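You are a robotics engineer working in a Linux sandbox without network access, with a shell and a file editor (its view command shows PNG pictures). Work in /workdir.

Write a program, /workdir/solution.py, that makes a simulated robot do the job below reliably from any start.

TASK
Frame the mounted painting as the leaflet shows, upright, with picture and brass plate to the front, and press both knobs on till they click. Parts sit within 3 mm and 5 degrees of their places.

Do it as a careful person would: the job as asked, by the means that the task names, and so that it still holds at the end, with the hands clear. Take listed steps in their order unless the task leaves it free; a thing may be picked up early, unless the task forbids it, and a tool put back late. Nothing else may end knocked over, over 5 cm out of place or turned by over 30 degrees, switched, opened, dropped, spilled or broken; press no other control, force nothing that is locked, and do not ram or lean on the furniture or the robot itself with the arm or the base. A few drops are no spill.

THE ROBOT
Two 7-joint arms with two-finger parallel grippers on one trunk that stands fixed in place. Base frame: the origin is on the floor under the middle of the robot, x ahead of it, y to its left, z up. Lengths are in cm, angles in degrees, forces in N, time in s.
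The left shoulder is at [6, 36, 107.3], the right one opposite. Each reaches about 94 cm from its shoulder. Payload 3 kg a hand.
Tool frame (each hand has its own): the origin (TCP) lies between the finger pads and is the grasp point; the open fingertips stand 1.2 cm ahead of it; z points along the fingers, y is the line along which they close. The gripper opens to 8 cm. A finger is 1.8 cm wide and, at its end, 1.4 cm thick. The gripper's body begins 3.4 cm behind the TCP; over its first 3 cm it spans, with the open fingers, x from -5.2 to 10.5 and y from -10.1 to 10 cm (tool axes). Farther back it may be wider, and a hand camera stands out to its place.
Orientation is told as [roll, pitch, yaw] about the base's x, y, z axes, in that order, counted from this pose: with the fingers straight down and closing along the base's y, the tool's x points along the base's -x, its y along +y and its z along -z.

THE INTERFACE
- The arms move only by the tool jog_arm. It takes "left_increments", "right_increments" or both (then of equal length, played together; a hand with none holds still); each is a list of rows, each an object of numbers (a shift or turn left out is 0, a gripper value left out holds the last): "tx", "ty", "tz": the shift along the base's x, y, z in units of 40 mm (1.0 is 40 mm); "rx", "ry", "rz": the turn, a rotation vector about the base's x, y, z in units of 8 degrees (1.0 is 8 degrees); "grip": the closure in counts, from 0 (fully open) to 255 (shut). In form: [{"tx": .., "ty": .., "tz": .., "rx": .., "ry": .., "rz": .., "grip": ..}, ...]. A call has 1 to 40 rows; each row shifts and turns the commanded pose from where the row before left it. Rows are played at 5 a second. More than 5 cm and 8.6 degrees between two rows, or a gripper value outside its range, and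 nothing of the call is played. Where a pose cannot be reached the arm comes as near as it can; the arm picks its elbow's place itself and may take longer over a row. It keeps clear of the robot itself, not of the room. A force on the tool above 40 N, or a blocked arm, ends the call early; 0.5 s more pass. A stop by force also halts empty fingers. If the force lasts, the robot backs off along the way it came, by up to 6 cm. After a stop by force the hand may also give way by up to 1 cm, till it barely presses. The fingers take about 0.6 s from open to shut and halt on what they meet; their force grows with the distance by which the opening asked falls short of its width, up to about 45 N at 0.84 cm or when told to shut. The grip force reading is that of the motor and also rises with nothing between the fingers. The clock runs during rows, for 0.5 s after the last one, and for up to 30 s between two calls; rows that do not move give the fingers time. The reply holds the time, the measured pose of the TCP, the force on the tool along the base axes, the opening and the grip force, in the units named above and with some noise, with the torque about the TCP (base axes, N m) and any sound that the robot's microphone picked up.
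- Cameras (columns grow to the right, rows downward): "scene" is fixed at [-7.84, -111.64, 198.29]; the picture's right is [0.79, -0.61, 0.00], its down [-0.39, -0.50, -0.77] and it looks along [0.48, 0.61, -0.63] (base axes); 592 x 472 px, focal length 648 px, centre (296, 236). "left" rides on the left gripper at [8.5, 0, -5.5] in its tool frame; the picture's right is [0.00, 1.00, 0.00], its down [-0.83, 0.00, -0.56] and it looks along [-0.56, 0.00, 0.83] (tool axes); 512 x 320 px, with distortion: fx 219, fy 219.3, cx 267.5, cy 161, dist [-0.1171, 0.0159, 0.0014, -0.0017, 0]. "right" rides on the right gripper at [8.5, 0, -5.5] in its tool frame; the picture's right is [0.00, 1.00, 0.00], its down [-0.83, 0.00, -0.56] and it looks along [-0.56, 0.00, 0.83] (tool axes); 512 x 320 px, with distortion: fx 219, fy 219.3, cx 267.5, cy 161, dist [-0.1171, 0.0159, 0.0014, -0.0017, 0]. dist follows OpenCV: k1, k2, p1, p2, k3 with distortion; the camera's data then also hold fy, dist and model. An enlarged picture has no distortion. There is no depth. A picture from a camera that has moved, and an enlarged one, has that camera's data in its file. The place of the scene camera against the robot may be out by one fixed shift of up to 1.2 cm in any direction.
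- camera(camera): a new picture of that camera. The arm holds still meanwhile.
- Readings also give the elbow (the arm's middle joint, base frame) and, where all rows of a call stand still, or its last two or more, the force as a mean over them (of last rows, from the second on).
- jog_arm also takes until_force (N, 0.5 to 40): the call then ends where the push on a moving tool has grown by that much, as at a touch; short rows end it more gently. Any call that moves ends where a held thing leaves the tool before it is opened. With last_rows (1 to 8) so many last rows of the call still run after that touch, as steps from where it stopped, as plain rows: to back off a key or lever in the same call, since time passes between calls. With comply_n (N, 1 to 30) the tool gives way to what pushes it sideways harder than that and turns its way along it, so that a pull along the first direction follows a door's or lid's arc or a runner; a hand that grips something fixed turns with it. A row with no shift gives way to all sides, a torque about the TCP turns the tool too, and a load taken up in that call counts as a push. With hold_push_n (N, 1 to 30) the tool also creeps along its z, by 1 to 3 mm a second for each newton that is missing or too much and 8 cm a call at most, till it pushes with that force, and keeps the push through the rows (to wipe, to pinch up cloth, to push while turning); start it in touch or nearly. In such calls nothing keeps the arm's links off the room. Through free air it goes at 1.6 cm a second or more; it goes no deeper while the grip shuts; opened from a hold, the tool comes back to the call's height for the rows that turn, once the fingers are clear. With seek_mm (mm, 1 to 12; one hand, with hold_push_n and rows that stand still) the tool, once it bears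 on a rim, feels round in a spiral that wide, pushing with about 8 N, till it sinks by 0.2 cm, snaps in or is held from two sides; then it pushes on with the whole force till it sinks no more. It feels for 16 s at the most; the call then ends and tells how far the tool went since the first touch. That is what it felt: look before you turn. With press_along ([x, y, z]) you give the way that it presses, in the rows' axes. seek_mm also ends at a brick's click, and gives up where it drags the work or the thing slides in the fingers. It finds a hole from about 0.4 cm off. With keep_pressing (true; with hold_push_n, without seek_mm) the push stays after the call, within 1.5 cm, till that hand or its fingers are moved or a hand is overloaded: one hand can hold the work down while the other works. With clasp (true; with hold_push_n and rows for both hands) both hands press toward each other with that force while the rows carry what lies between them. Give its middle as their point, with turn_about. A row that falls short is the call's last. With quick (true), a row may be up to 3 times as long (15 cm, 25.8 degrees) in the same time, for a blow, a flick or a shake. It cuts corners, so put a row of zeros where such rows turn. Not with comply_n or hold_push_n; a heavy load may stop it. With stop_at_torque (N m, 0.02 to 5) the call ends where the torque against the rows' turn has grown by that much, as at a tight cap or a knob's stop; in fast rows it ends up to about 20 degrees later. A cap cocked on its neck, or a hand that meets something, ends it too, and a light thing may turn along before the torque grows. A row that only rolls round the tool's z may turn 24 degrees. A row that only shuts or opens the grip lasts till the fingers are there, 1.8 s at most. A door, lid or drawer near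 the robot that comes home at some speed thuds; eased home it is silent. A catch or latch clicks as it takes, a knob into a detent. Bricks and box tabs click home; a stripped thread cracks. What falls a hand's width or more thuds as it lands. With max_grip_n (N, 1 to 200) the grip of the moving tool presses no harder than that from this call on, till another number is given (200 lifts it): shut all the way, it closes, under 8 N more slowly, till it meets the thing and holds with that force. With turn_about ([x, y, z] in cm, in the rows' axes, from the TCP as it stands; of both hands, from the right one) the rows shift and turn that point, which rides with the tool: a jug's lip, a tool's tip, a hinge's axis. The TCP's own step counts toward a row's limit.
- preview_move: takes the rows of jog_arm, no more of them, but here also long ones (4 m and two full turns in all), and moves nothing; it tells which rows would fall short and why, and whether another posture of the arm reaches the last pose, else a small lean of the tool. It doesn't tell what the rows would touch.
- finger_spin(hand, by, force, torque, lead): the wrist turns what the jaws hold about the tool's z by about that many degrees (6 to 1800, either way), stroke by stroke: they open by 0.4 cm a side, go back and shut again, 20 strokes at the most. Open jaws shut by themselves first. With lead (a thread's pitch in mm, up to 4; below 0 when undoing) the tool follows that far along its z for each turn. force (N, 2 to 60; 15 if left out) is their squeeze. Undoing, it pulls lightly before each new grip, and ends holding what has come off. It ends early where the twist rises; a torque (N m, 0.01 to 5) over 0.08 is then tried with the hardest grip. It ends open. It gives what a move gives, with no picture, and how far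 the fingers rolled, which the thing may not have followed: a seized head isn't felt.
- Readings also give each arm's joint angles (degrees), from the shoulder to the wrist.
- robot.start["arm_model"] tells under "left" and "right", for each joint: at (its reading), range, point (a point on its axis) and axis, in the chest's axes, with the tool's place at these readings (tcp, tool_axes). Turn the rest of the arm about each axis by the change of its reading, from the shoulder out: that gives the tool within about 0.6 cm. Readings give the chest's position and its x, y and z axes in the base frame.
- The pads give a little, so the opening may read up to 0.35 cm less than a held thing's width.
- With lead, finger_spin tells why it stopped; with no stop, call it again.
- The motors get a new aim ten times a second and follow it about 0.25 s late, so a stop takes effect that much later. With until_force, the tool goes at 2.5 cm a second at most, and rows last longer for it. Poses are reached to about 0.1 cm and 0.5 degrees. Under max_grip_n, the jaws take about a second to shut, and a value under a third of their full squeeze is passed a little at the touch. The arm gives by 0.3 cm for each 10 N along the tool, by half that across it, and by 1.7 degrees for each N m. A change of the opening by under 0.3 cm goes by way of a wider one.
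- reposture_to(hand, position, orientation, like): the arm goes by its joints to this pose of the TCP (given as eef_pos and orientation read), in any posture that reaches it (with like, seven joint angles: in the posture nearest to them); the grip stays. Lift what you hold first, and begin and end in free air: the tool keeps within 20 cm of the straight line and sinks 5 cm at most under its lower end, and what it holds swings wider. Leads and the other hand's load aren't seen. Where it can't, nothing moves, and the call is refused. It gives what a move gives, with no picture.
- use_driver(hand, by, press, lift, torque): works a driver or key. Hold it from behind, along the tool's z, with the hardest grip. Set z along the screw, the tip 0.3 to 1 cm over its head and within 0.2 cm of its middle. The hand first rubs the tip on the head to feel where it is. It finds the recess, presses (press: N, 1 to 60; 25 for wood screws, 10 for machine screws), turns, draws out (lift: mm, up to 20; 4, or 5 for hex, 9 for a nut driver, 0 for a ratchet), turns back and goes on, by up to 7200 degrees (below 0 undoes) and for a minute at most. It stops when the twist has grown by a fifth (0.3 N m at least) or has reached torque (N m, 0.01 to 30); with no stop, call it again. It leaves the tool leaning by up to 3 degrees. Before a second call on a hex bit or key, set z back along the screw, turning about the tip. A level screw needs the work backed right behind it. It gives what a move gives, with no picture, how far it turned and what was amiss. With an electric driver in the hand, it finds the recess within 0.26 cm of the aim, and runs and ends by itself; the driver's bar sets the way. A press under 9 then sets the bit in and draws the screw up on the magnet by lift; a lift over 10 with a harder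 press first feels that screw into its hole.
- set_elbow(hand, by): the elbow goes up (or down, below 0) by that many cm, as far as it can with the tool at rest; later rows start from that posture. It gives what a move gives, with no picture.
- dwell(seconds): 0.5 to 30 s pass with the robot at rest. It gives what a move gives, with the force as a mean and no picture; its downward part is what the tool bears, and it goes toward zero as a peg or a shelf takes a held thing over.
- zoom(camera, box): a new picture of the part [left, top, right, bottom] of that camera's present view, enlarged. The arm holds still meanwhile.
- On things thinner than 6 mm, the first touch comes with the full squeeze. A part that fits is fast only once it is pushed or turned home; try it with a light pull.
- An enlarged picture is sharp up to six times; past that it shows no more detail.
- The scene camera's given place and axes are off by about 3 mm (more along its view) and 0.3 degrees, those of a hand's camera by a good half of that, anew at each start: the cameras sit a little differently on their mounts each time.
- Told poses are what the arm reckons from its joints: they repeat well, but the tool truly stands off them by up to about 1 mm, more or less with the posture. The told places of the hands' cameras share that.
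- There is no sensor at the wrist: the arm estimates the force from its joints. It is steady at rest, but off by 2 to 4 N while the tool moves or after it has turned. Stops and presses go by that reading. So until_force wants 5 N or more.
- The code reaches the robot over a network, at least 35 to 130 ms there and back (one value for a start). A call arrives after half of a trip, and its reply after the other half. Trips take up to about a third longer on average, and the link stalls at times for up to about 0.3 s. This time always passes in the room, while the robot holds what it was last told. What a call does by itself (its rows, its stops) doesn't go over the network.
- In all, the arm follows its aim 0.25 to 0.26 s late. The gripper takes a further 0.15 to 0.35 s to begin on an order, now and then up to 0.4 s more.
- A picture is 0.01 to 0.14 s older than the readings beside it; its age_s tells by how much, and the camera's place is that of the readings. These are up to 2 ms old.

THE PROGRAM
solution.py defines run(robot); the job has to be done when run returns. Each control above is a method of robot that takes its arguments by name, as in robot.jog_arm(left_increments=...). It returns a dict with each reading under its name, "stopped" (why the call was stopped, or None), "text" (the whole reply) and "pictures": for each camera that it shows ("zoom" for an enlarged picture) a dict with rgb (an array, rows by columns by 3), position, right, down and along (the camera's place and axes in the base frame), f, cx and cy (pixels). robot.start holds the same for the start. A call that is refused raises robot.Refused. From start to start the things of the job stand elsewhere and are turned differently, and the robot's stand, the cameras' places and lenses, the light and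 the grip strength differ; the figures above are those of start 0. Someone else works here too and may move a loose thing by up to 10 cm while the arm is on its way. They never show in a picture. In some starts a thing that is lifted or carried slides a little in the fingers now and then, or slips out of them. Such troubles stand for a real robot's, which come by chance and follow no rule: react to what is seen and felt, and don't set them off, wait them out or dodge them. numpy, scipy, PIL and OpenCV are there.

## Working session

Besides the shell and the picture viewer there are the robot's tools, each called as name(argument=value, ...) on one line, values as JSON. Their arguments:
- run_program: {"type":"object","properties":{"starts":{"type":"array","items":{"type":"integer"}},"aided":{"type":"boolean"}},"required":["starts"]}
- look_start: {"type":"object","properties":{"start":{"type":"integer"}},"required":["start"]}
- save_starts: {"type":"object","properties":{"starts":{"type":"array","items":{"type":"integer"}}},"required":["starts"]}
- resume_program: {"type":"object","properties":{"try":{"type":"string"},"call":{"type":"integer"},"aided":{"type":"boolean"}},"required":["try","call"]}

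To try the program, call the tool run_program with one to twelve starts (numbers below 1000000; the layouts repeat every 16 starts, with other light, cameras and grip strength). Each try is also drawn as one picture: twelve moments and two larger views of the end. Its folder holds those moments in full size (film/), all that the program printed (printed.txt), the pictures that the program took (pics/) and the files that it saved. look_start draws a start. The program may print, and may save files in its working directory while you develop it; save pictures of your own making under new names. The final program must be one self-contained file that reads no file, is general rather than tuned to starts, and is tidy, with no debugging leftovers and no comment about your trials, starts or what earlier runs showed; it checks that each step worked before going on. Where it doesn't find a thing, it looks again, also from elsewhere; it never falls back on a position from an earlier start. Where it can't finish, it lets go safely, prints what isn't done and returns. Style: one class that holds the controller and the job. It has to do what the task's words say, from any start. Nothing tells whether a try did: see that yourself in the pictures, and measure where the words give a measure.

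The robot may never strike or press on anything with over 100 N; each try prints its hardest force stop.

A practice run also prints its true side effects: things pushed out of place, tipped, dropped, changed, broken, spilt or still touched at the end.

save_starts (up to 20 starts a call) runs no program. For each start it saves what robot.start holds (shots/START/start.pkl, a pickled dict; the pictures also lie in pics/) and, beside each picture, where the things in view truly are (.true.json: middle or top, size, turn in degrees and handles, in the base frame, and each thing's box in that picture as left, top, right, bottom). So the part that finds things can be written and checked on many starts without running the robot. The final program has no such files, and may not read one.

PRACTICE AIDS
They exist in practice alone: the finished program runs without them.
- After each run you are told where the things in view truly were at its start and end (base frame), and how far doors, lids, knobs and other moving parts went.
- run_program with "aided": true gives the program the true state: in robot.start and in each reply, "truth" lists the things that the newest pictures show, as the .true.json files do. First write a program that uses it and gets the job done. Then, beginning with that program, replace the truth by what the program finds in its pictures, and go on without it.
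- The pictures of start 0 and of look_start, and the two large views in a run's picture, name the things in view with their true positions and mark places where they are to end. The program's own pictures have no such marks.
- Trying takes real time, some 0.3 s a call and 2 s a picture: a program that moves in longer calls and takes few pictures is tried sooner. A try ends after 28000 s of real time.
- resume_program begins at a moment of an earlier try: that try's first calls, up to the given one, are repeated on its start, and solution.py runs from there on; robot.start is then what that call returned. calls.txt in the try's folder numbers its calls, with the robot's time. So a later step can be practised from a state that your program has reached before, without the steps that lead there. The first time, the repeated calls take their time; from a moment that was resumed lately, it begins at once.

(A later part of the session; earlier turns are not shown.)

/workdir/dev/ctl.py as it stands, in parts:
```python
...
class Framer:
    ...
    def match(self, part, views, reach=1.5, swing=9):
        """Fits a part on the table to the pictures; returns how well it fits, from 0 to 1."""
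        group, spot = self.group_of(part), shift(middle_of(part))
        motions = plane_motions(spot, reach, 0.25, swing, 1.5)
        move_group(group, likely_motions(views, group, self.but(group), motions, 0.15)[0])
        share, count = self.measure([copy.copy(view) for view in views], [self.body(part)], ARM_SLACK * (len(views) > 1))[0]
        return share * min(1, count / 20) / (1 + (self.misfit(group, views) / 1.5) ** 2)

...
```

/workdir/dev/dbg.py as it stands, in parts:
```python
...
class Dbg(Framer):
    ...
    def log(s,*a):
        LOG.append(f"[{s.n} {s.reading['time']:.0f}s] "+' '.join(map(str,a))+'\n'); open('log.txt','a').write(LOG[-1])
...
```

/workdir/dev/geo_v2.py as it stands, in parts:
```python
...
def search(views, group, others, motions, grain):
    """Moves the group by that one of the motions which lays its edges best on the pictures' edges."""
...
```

View /workdir/runs/034_start101/film.png

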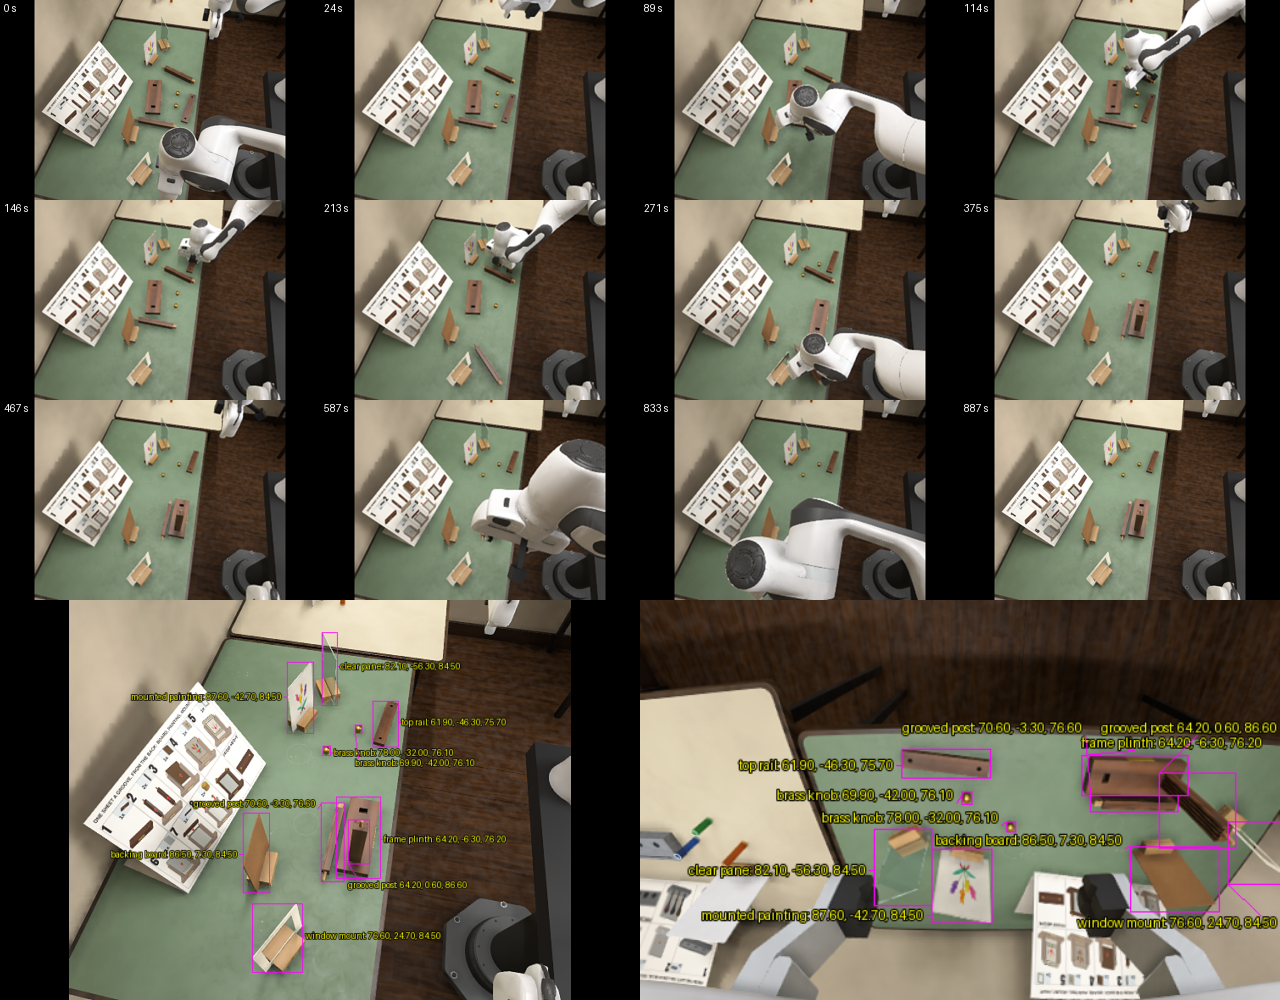

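View /workdir/runs/034_start102/film.png

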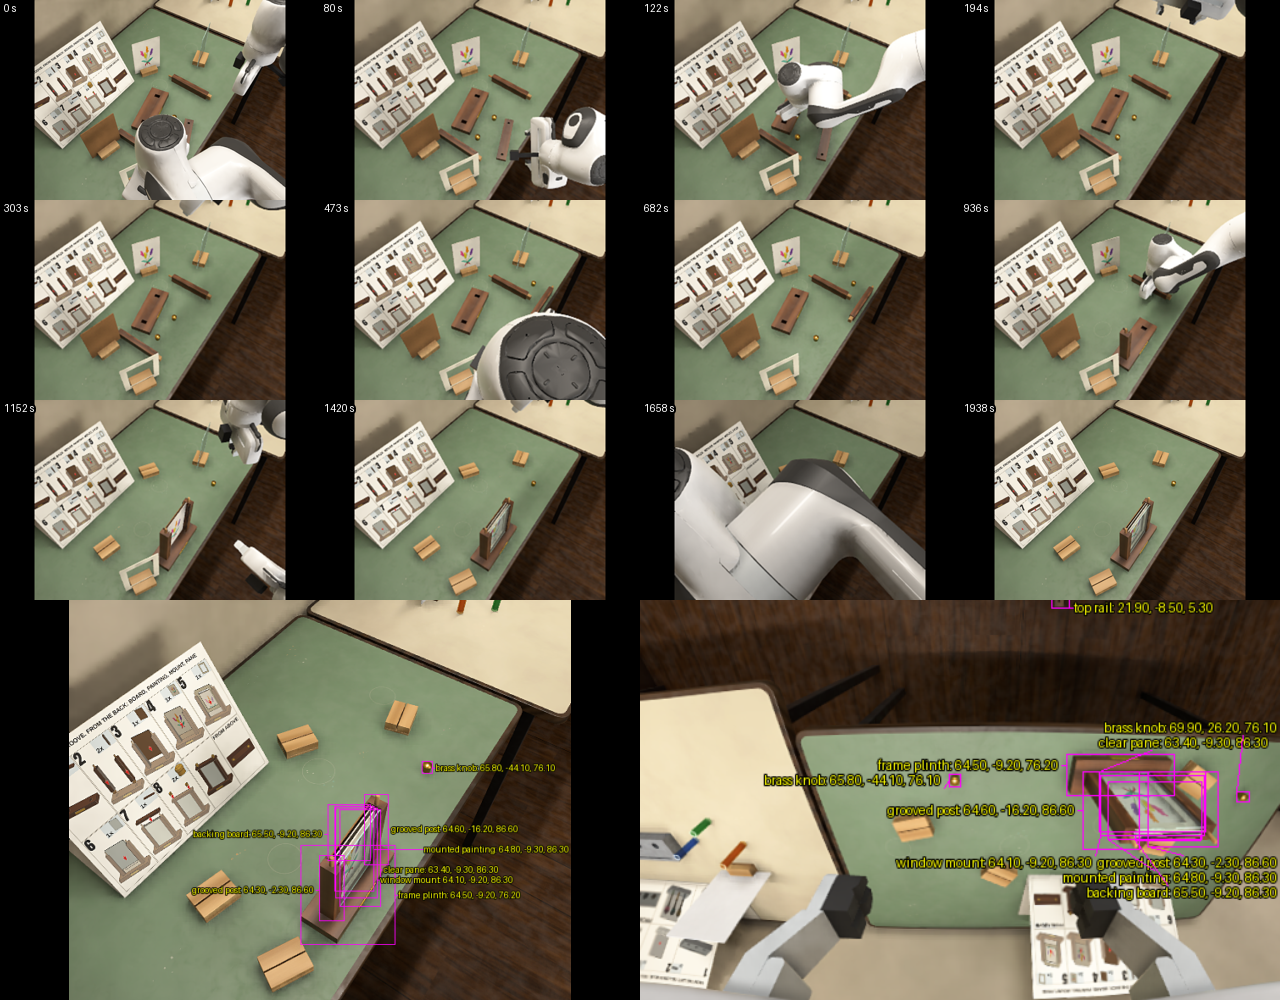

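```bash
cd /workdir/runs; cat > /tmp/sl.py <<'E'
import glob,re
for f in sorted(glob.glob('0[23]*/log.txt')):
    L=open(f).read().split('\n'); hold=None
    for i,l in enumerate(L):
        if '] hold ' in l: hold=l
        m=re.search(r'\[(\d+) (\d+)s\] TROUBLE the (\w+) slipped.*?(\[.*\])',l)
        if m:
            th=int(re.match(r'\[\d+ (\d+)s',hold).group(1)); tool=re.search(r'tool \[(.*?)\]',hold).group(1).split()
            at=[re.search(r'\} \[(.*?)\]',x).group(1) for x in L[max(0,i-5):i] if re.search(r'(rep|jog) \w+ \{.*\} \[',x) and ('thud' in x or 'left the tool' in x)]
            sv=next((x for x in L[i:] if 'SURVEY' in x),'')
            print(f[:-8].replace('_start','/'),m.group(3),'t',m.group(2),'dt',int(m.group(2))-th,'from',[round(float(t)) for t in tool],'at',at[:1],eval(m.group(4))[0:3],'->',re.findall(r"\('%s', (\[.*?\])"%m.group(3),sv))
E
python3 /tmp/sl.py | sed "s/'//g" | cut -c1-200; ls | wc -l; ls -d 0[23]* | wc -l; grep -c "" /dev/null; grep -H -E "(board|painting|mount|pane|rail)_best.*NOTE slid" 0[23]*/log.txt | cut -c1-130
```

```text
020/49 rail t 152 dt 5 from [63, -15, 77] at [63.01, -14.76, 81.49] [place_plinth, park, park] -> [[63.2, -14.9, 75.7]]
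020/49 post t 261 dt 4 from [64, 6, 77] at [63.97, 6.01, 82.01] [place_plinth, park, park] -> [[71.5, -36.7, 76.6], [70.0, 3.0, 76.6]]
020/49 post t 460 dt 4 from [63, 29, 77] at [62.68, 29.0, 81.91] [install, install, present] -> [[71.5, -36.6, 76.6], [69.5, 28.2, 76.6]]
020/49 post t 620 dt 8 from [71, -36, 77] at [75.82, -13.23, 97.06] [install, install, present] -> [[75.1, -15.4, 76.6]]
020/51 post t 411 dt 6 from [76, -33, 77] at [76.67, -16.31, 86.69] [install, install, present] -> [[78.9, -24.5, 76.1]]
020/62 post t 409 dt 6 from [64, -30, 77] at [57.94, -30.27, 98.06] [install, install, present] -> [[61.8, -31.1, 76.6]]
021/49 rail t 156 dt 6 from [63, -15, 76] at [63.94, -50.01, 97.61] [park, travel, <genexpr>] -> []
021/51 knob t 893 dt 3 from [78, -58, 76] at [] [present, fetch, pick] -> [[72.0, -62.0, 76.1], [80.7, -63.3, 76.0]]
021/51 knob t 1029 dt 4 from [81, -63, 77] at [80.54, -63.14, 80.74] [park, park, pick] -> [[80.2, -62.0, 76.1]]
021/51 knob t 1156 dt 6 from [70, -64, 77] at [75.97, -30.57, 91.72] [present, travel, <genexpr>] -> [[70.6, -26.5, 76.1]]
021/51 knob t 1234 dt 5 from [71, -27, 77] at [] [park, travel, <genexpr>] -> [[75.0, -40.5, 76.1]]
021/63 rail t 917 dt 6 from [60, -46, 76] at [59.92, -46.2, 89.51] [present, travel, <genexpr>] -> [[56.9, -45.7, 75.7]]
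021/64 mount t 610 dt 10 from [71, 19, 92] at [63.16, -5.89, 120.18] [present, travel, <genexpr>] -> []
021/67 knob t 215 dt 7 from [72, -24, 77] at [78.01, -58.1, 97.51] [park, travel, <genexpr>] -> [[70.5, -14.1, 76.1], [59.5, -2.9, 76.1]]
021/68 knob t 209 dt 5 from [68, -12, 77] at [67.66, -11.57, 105.73] [park, travel, <genexpr>] -> [[69.2, -22.7, 76.1], [62.9, -0.4, 76.1]]
023/51 knob t 823 dt 9 from [78, -58, 76] at [64.7, 0.44, 101.97] [present, travel, <genexpr>] -> [[72.0, -61.9, 76.1]]
023/67 knob t 817 dt 3 from [78, -58, 77] at [] [present, fetch, pick] -> [[71.9, -61.9, 76.1], [73.3, -53.8, 75.9]]
023/73 post t 382 dt 4 from [72, -30, 77] at [71.59, -29.58, 81.36] [present, fetch, pick] -> [[74.9, -29.6, 76.6]]
023/79 post t 224 dt 4 from [69, 3, 77] at [68.63, 3.26, 82.07] [park, park, pick] -> [[68.5, -31.6, 76.6], [73.5, 3.6, 76.6]]
023/80 knob t 315 dt 4 from [68, -5, 77] at [68.32, -4.68, 81.53] [park, park, pick] -> [[63.9, -60.3, 76.1], [68.4, -4.7, 75.9]]
023/80 knob t 956 dt 3 from [62, 32, 77] at [61.91, 32.04, 80.83] [present, fetch, pick] -> [[63.9, -60.0, 76.1], [62.1, 32.3, 76.1]]
028/81 rail t 229 dt 3 from [63, -15, 77] at [62.91, -14.8, 80.04] [park, park, pick] -> [[62.8, -14.9, 75.7]]
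028/82 knob t 266 dt 4 from [68, -13, 77] at [] [park, park, pick] -> [[68.5, -9.1, 76.2], [70.6, -6.9, 76.1]]
028/85 post t 414 dt 6 from [69, -34, 77] at [69.78, -20.68, 89.17] [meet, travel, <genexpr>] -> [[70.0, -24.2, 76.1]]
028/85 post t 486 dt 3 from [70, -24, 77] at [69.54, -24.13, 80.4] [present, fetch, pick] -> [[69.9, -24.2, 76.1]]
028/85 knob t 980 dt 8 from [80, -32, 77] at [65.61, 0.35, 110.12] [present, travel, <genexpr>] -> [[69.9, -42.0, 76.1]]
029/67 rail t 144 dt 5 from [64, -17, 76] at [63.78, -17.16, 81.47] [set_down, travel, <genexpr>] -> [[63.8, -17.2, 75.7]]
029/90 post t 289 dt 6 from [75, -33, 77] at [66.54, 5.22, 98.49] [meet, travel, <genexpr>] -> [[65.8, -58.3, 76.6], [76.2, -17.7, 76.6]]
029/90 post t 366 dt 4 from [74, -18, 77] at [] [present, fetch, pick] -> [[65.9, -58.4, 76.6], [75.9, -18.0, 76.6]]
029/94 knob t 239 dt 12 from [66, -11, 77] at [67.98, 32.05, 81.47] [park, park, set_down] -> [[69.9, -23.7, 76.1], [64.2, 29.6, 76.2]]
029/97 rail t 145 dt 3 from [63, -15, 76] at [62.99, -14.89, 79.69] [park, park, pick] -> [[62.8, -14.9, 75.7]]
029/97 rail t 218 dt 3 from [63, -15, 77] at [63.0, -14.82, 80.59] [park, park, pick] -> [[62.7, -14.8, 75.7]]
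029/98 post t 416 dt 9 from [69, -70, 77] at [73.41, 2.79, 101.65] [meet, travel, <genexpr>] -> [[78.0, -12.0, 76.6]]
034/101 post t 369 dt 10 from [68, -33, 77] at [55.81, 21.34, 113.97] [look_at, travel, <genexpr>] -> [[70.7, -3.5, 76.6]]
034/102 rail t 162 dt 5 from [62, -13, 77] at [62.1, -13.36, 105.48] [set_down, travel, <genexpr>] -> [[99.0, 8.2, 76.6]]
034/108 post t 467 dt 6 from [64, -30, 77] at [63.83, -29.66, 105.59] [meet, travel, <genexpr>] -> [[65.7, -34.3, 76.6]]
034/99 painting t 610 dt 7 from [84, -45, 91] at [65.73, -6.47, 113.3] [present, travel, <genexpr>] -> []
142
88
0
020_start50/log.txt:[286 464s]    m0286_050_board_best 1.05 [-0.89  0.   -0.19 -0.01 -3.09  0.  ] NOTE slid
020_start51/log.txt:[428 701s]    m0428_075_mount_best 0.99 [-0.09 -0.    1.86  0.    0.05  0.  ] NOTE slid
020_start51/log.txt:[465 762s]    m0465_087_pane_best 1.01 [-0.35 -0.01  1.04  0.01  0.22  0.  ] NOTE slid
020_start51/log.txt:[478 777s]    m0478_091_pane_best 0.96 [ 0.06 -0.   -1.98  0.   -0.07 -0.  ] NOTE slid
020_start51/log.txt:[489 790s]    m0489_096_pane_best 0.88 [ 0.12 -0.   -1.89  0.    0.23 -0.  ] NOTE slid
020_start51/log.txt:[503 806s]    m0503_101_pane_best 0.83 [ 0.08 -0.   -1.58  0.   -0.07 -0.  ] NOTE slid
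020_start51/log.txt:[539 863s]    m0539_110_pane_best 0.63 [-0.45  0.    2.33 -0.    0.58 -0.  ] NOTE slid
020_start51/log.txt:[560 898s]    m0560_112_pane_best 0.94 [ 0.15  0.01  0.88 -0.01  0.24  0.02] NOTE slid
020_start51/log.txt:[591 939s]    m0591_118_pane_best 0.95 [-0.05 -0.   -1.78  0.    0.13 -0.  ] NOTE slid
020_start51/log.txt:[603 953s]    m0603_123_pane_best 0.9 [ 0.03 -0.   -2.12  0.   -0.15 -0.  ] NOTE slid
020_start51/log.txt:[620 971s]    m0620_128_pane_best 0.9 [-0.01 -0.   -2.11  0.    0.01 -0.  ] NOTE slid
020_start51/log.txt:[638 991s]    m0638_133_pane_best 0.81 [-0.09  0.   -1.6   0.   -1.48 -0.  ] NOTE slid
020_start51/log.txt:[670 1040s]    m0670_142_pane_best 0.82 [ 0.01 -0.    2.82  0.   -0.33 -0.  ] NOTE slid
020_start51/log.txt:[688 1065s]    m0688_144_pane_best 1.0 [-2.5  -0.01  0.03  0.01  0.54  0.01] NOTE slid
020_start51/log.txt:[720 1109s]    m0720_150_pane_best 0.93 [ 0.42 -0.   -1.62  0.01  0.05 -0.  ] NOTE slid
020_start51/log.txt:[735 1126s]    m0735_155_pane_best 0.98 [ 0.45 -0.   -1.85  0.   -0.08 -0.  ] NOTE slid
020_start60/log.txt:[350 585s]    m0350_059_painting_best 1.08 [ 0.3  -0.01  1.09  0.01  0.03  0.  ] NOTE slid
021_start67/log.txt:[539 884s]    m0539_093_pane_best 0.94 [-0.18 -0.01 -2.05  0.01  0.17 -0.01] NOTE slid
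021_start67/log.txt:[553 898s]    m0553_098_pane_best 0.91 [-0.14 -0.01 -1.86  0.01  0.23 -0.01] NOTE slid
021_start67/log.txt:[566 910s]    m0566_103_pane_best 0.91 [-0.13 -0.01 -2.11  0.01 -0.12 -0.02] NOTE slid
021_start67/log.txt:[579 923s]    m0579_108_pane_best 0.86 [-0.11 -0.   -2.11  0.   -3.9  -0.  ] NOTE slid
021_start67/log.txt:[592 936s]    m0592_113_pane_best 0.74 [-0.12  0.   -1.76 -0.    1.76  0.  ] NOTE slid
021_start67/log.txt:[598 940s]    m0598_116_pane_best 0.89 [-0.02  0.   -0.89  0.   -4.61 -0.  ] NOTE slid
021_start67/log.txt:[614 955s]    m0614_120_pane_best 0.78 [-0.16 -0.   -2.12  0.    7.31  0.  ] NOTE slid
021_start69/log.txt:[330 544s]    m0330_058_painting_best 0.97 [ 0.1  -0.01  1.1   0.01  0.12 -0.  ] NOTE slid
021_start69/log.txt:[425 674s]    m0425_082_pane_best 0.98 [-0.04 -0.01  2.23  0.01 -0.57 -0.  ] NOTE slid
023_start51/log.txt:[352 582s]    m0352_060_painting_best 0.97 [-0.08 -0.02  2.48  0.02  0.09 -0.01] NOTE slid
023_start51/log.txt:[440 712s]    m0440_084_pane_best 0.77 [ 0.11 -0.01  1.16  0.01  1.37 -0.01] NOTE slid
023_start79/log.txt:[550 908s]    m0550_090_pane_best 0.87 [ 0.13 -0.01  2.07  0.01  0.8  -0.01] NOTE slid
028_start82/log.txt:[466 789s]    m0466_074_mount_best 1.0 [ 2.07  0.02  1.3  -0.02  6.6   0.01] NOTE slid
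028_start84/log.txt:[432 752s]    m0432_062_painting_best 0.99 [ 0.42  0.01  1.07 -0.01  0.36  0.  ] NOTE slid
029_start88/log.txt:[360 591s]    m0360_054_board_best 1.0 [ 0.1   0.03  1.2  -0.03  0.21 -0.  ] NOTE slid
```

```bash
cd /workdir; sed -n 374,381p runs/034_start99/calls.txt; cat > solution.py <<'E'
import numpy as np, cv2
def run(robot):
    z=robot.start
    print(z["time"],z["right_eef_pos"],z["right_orientation"],z["right_grip_width"],z["right_joint angles"])
    a=np.asarray(robot.camera(camera="scene")["pictures"]["scene"]["rgb"])[...,::-1]
    b=np.asarray(robot.camera(camera="right")["pictures"]["right"]["rgb"])[...,::-1]
    cv2.imwrite("strip.png",np.hstack([a,cv2.resize(b,(755,472))]))
E
```

```text
374 601.8 s jog_arm
375 603.0 s jog_arm
376 605.1 s jog_arm
377 606.3 s reposture_to
378 607.7 s reposture_to
379 609.1 s reposture_to
380 610.3 s jog_arm
381 611.8 s reposture_to
```

resume_program(try="034_start99", call=378)

```text
start 99: the program ran to its end; ended at 608 s after 2 calls; force stops 0; side effects: fr painting is still touched; picture: runs/035_start99/film.png
truly, at the start (base frame, cm): frame plinth middle [81.8, -17.7, 76.2], turned -105.0 degrees; grooved post middle [70.9, 2.6, 76.6], turned -87.0 degrees; grooved post middle [76.2, -32.9, 76.6], turned -91.0 degrees; clear pane middle [65.6, -41.2, 84.5], turned -128.0 degrees; window mount middle [75.7, 13.2, 84.5], turned -84.0 degrees; mounted painting middle [84.7, -45.2, 84.5], turned -120.0 degrees; backing board middle [88.5, 6.1, 84.5], turned -76.0 degrees; top rail middle [63.8, -17.1, 75.7], turned -94.0 degrees; brass knob middle [70.5, -14.0, 76.1], turned -78.0 degrees; brass knob middle [72.0, -24.3, 76.1], turned -93.0 degrees; slotted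 block middle [65.7, -41.2, 76.3], turned -128.0 degrees; slotted block middle [75.6, 13.2, 76.3], turned -84.0 degrees; slotted block middle [88.4, 6.1, 76.3], turned -76.0 degrees; slotted block middle [84.6, -45.1, 76.3], turned -120.0 degrees
truly, at the end (base frame, cm): frame plinth middle [65.4, -6.4, 76.2], turned -94.0 degrees; grooved post middle [66.0, 0.4, 86.6], turned -95.0 degrees; grooved post middle [64.9, -13.3, 86.6], turned 86.0 degrees; clear pane middle [68.8, -48.9, 84.5], turned -158.0 degrees; window mount middle [69.6, 14.8, 84.5], turned -103.0 degrees; mounted painting middle [78.5, -23.6, 101.9], turned -108.0 degrees; backing board middle [66.4, -6.6, 86.3], turned -94.0 degrees; top rail middle [60.0, -30.0, 75.7], turned -94.0 degrees; brass knob middle [78.0, -58.1, 76.1], turned -78.0 degrees; brass knob middle [72.0, -62.1, 76.1], turned -93.0 degrees; framing leaflet middle [104.8, -16.7, 88.3], turned -86.0 degrees; slotted block middle [84.5, -45.1, 76.3], turned -120.0 degrees; slotted block middle [68.7, -48.7, 76.3], turned -158.0 degrees
607.7 [78.42, -23.54, 109.09] [-0.8, -0.8, 72.4] 0.16 [4.9, 35.5, 7.3, 64.8, -4.0, 78.8, -60.8]
```

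```bash
cd /workdir/dev; ls; cat build.sh; wc -l geo.py ctl.py; grep -n "def " ctl.py
```

```text
base0.py
build.sh
ctl.py
ctl_v1.py
ctl_v10.py
ctl_v2.py
ctl_v3.py
ctl_v4.py
ctl_v5.py
ctl_v6.py
ctl_v7.py
ctl_v8.py
ctl_v9.py
dbg.py
dbg_v5.py
dbg_v6.py
e1.py
e2.py
e3.py
e4.py
e_survey.py
ed.py
ex.py
fake.py
fg.py
first.py
fl.py
geo.py
geo_v10.py
geo_v2.py
geo_v3.py
geo_v4.py
geo_v5.py
geo_v6.py
geo_v7.py
geo_v8.py
geo_v9.py
grv.py
k.py
k10.py
k11.py
k12.py
k2.py
k3.py
k4.py
k5.py
k6.py
k7.py
k8.py
k9.py
lay0.pkl
lay1.pkl
lay10.pkl
lay11.pkl
lay12.pkl
lay13.pkl
lay14.pkl
lay15.pkl
lay2.pkl
lay3.pkl
lay4.pkl
lay5.pkl
lay6.pkl
lay7.pkl
lay8.pkl
lay9.pkl
lg
mf.py
ov.py
p1.py
see1.py
see2.py
sol_debug_v9.py
sv.py
t1.py
tl.py
tl2.py
why.py
why2.py
cd /workdir/dev; cat geo.py ctl.py $1 $2 > ../solution.py; python3 -m py_compile ../solution.py
   622 geo.py
  1632 ctl.py
  2254 total
5:def top_grasp(height, yaw, lean=0.0):
10:def seating_grasps(kind):
23:def leaning_grasps(kind):
33:def side_grasps(kind):
49:def knob_grasps(knob, yaws, ways):
55:def tumbling_grasps(knob):
62:def rescuing_grasps(knob):
72:def knob_attitudes(pose, grasp):
79:def approaches(kind):
88:def sliding_way(start, end, lag=1.0):
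103:def grasp_width(kind, grasp):
107:def pinched(kind, grasp):
115:def leaving_room(kind, grasps, others):
117:    def hand(grasp):
146:    def __init__(self, robot):
160:    def send(self, control, **arguments):
170:    def tool(self, hand):
173:    def angles(self, hand):
176:    def opening(self, hand):
179:    def load(self, hand):
182:    def held(self):
185:    def all_of(self, *kinds):
188:    def but(self, group):
192:    def plinth(self):
196:    def frame(self):
199:    def hand_boxes(self, hand, opening=None, loaded=True):
205:    def whole_arm(self, hand, angles=None, opening=None):
210:    def obstacles(self, hand, ignore=(), other_arm=True):
215:    def check_loads(self):
225:    def plans(self, hand, routes, carried, obstacles, penalty=0.0, margin=0.15, most=120):
247:    def follow(self, hand, routes, index, carried, obstacles, penalty, margin):
272:    def joint_path(self, hand, goal, berth):
278:        def room(angles):
287:        def advance(a, b):
295:        def grow(tree, target):
327:    def travel(self, hand, goal):
335:    def swing(self, hand, start, end):
354:    def glide(self, hand, *poses, step=2.0, hold=0, **options):
371:    def nudge(self, hand, offset, **options):
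374:    def set_opening(self, hand, width):
378:    def settle(self, hand, goal, tip, tolerance=0.03):
389:    def rest(self, hand):
395:    def look_at(self, hand, points, toward, reach, spread=20.0, subject=(), extra=()):
426:    def photo(self, hand, points=None, border=1.0):
445:    def measure(self, views, bodies, view_slack=0.0, **options):
448:    def group_of(self, part):
454:    def body(self, part):
461:    def misfit(self, group, views):
482:    def match(self, part, views, reach=1.5, swing=9):
490:    def match_propped(self, bar, views):
502:    def ground(self, points):
513:    def match_knob(self, knob, views, reach):
529:    def refind(self, part, views, reach=1.5):
537:    def examine(self, part):
550:    def match_sides(self, bar, views):
563:    def still_there(self, part, hand):
570:    def calibrate(self, hand):
585:    def best_fit(self, part, views, motions, frame, slack, count=8):
595:    def inspect_load(self, part, views, reach=2.7):
611:    def ribbing(self, post, hand):
626:    def find_grooves(self, post, hand):
633:    def close_on(self, hand, part, grasp):
639:    def take_hold(self, hand, part):
644:    def pick_route(self, hand, part, grasp, twist, tilt):
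666:    def pick_plan(self, part, choices, extra=(), ignore=()):
685:    def make_way(self, part, choices, waiting=()):
701:    def grip(self, part, plan):
737:    def pick(self, part, plan):
742:    def let_go(self, hand, spare=1.6, back=5.0):
749:    def hand_over(self, part, grasps):
789:    def taking_plans(self, part, poses, grasps, opening, extra=(), penalty=0.0):
796:    def meet(self, part, grasps):
825:    def free_grasps(self, part):
833:    def frame_room(self):
837:    def slide_aside(self, sheet, keep_clear):
859:    def free_places(self, part, attitude, keep_clear):
878:    def parking_plan(self, part, hand, grasp, keep_clear):
899:    def carrying_plans(self, part, keep_clear):
909:    def park(self, part, keep_clear=(), waiting=()):
936:    def set_down(self, part, plan, leeway):
951:    def lay_down(self, part):
958:    def workplace(self):
968:    def place_plinth(self):
986:    def turn_frame_away(self, part):
1004:    def slide_frame(self, place, group):
1032:    def drag(self, part, place, tips, opening):
1069:    def seats(self, part):
1082:    def stroke(part, grasp):
1089:    def seating_plans(self, part, hand, grasps):
1107:    def fetch(self, part):
1134:    def sight(self, part, seat, reach=2.7):
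1153:    def wedged(self, views, limit=0.33):
1163:    def present(self, part):
1185:    def height_over(self, part, seat):
1188:    def over(self, part, seat, height, aside=(0.0, 0.0), tilt=0.0):
1194:    def depth(self, part, seat):
1200:    def close_in(self, part, seat):
1216:    def try_entry(self, part, seat, aside):
1235:    def start_in(self, part, seat):
1246:    def push_home(self, part, seat):
1266:    def install(self, part):
1283:    def confirm(self, part, hand):
1298:    def check_seat(self, part, hands):
1307:    def press(self, part):
1332:    def undone(self):
1336:    def take_stock(self):
1355:    def work(self):
1368:    def look_over(self):
1381:    def attempt(self, step, *arguments):
1391:    def run(self):
1405:    def report(self, trouble):
1408:    def mask(self, view, what="table"):
1420:    def shares(self, views, what, pose, points):
1429:    def colour_share(self, views, what, points):
1434:    def map_table(self, views):
1451:    def unexplained(self, views, plan, covered, known):
1459:    def clutter(self, views, border=0.5, height=4.5):
1469:    def locate(self, part, views, plan, covered, propped=False):
1490:    def knob_spots(self, views, plan, covered):
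1513:    def find_one(self, kinds, views, plan, covered):
1531:    def name_sheet(self, pose, views):
1533:        def both_sides(what, points):
1541:    def stock_blocks(self, views):
1560:    def read_table(self, views):
1587:    def loose(self):
1592:    def survey(self):
1602:    def survey_views(self, spread=0):
1631:def run(robot):
```

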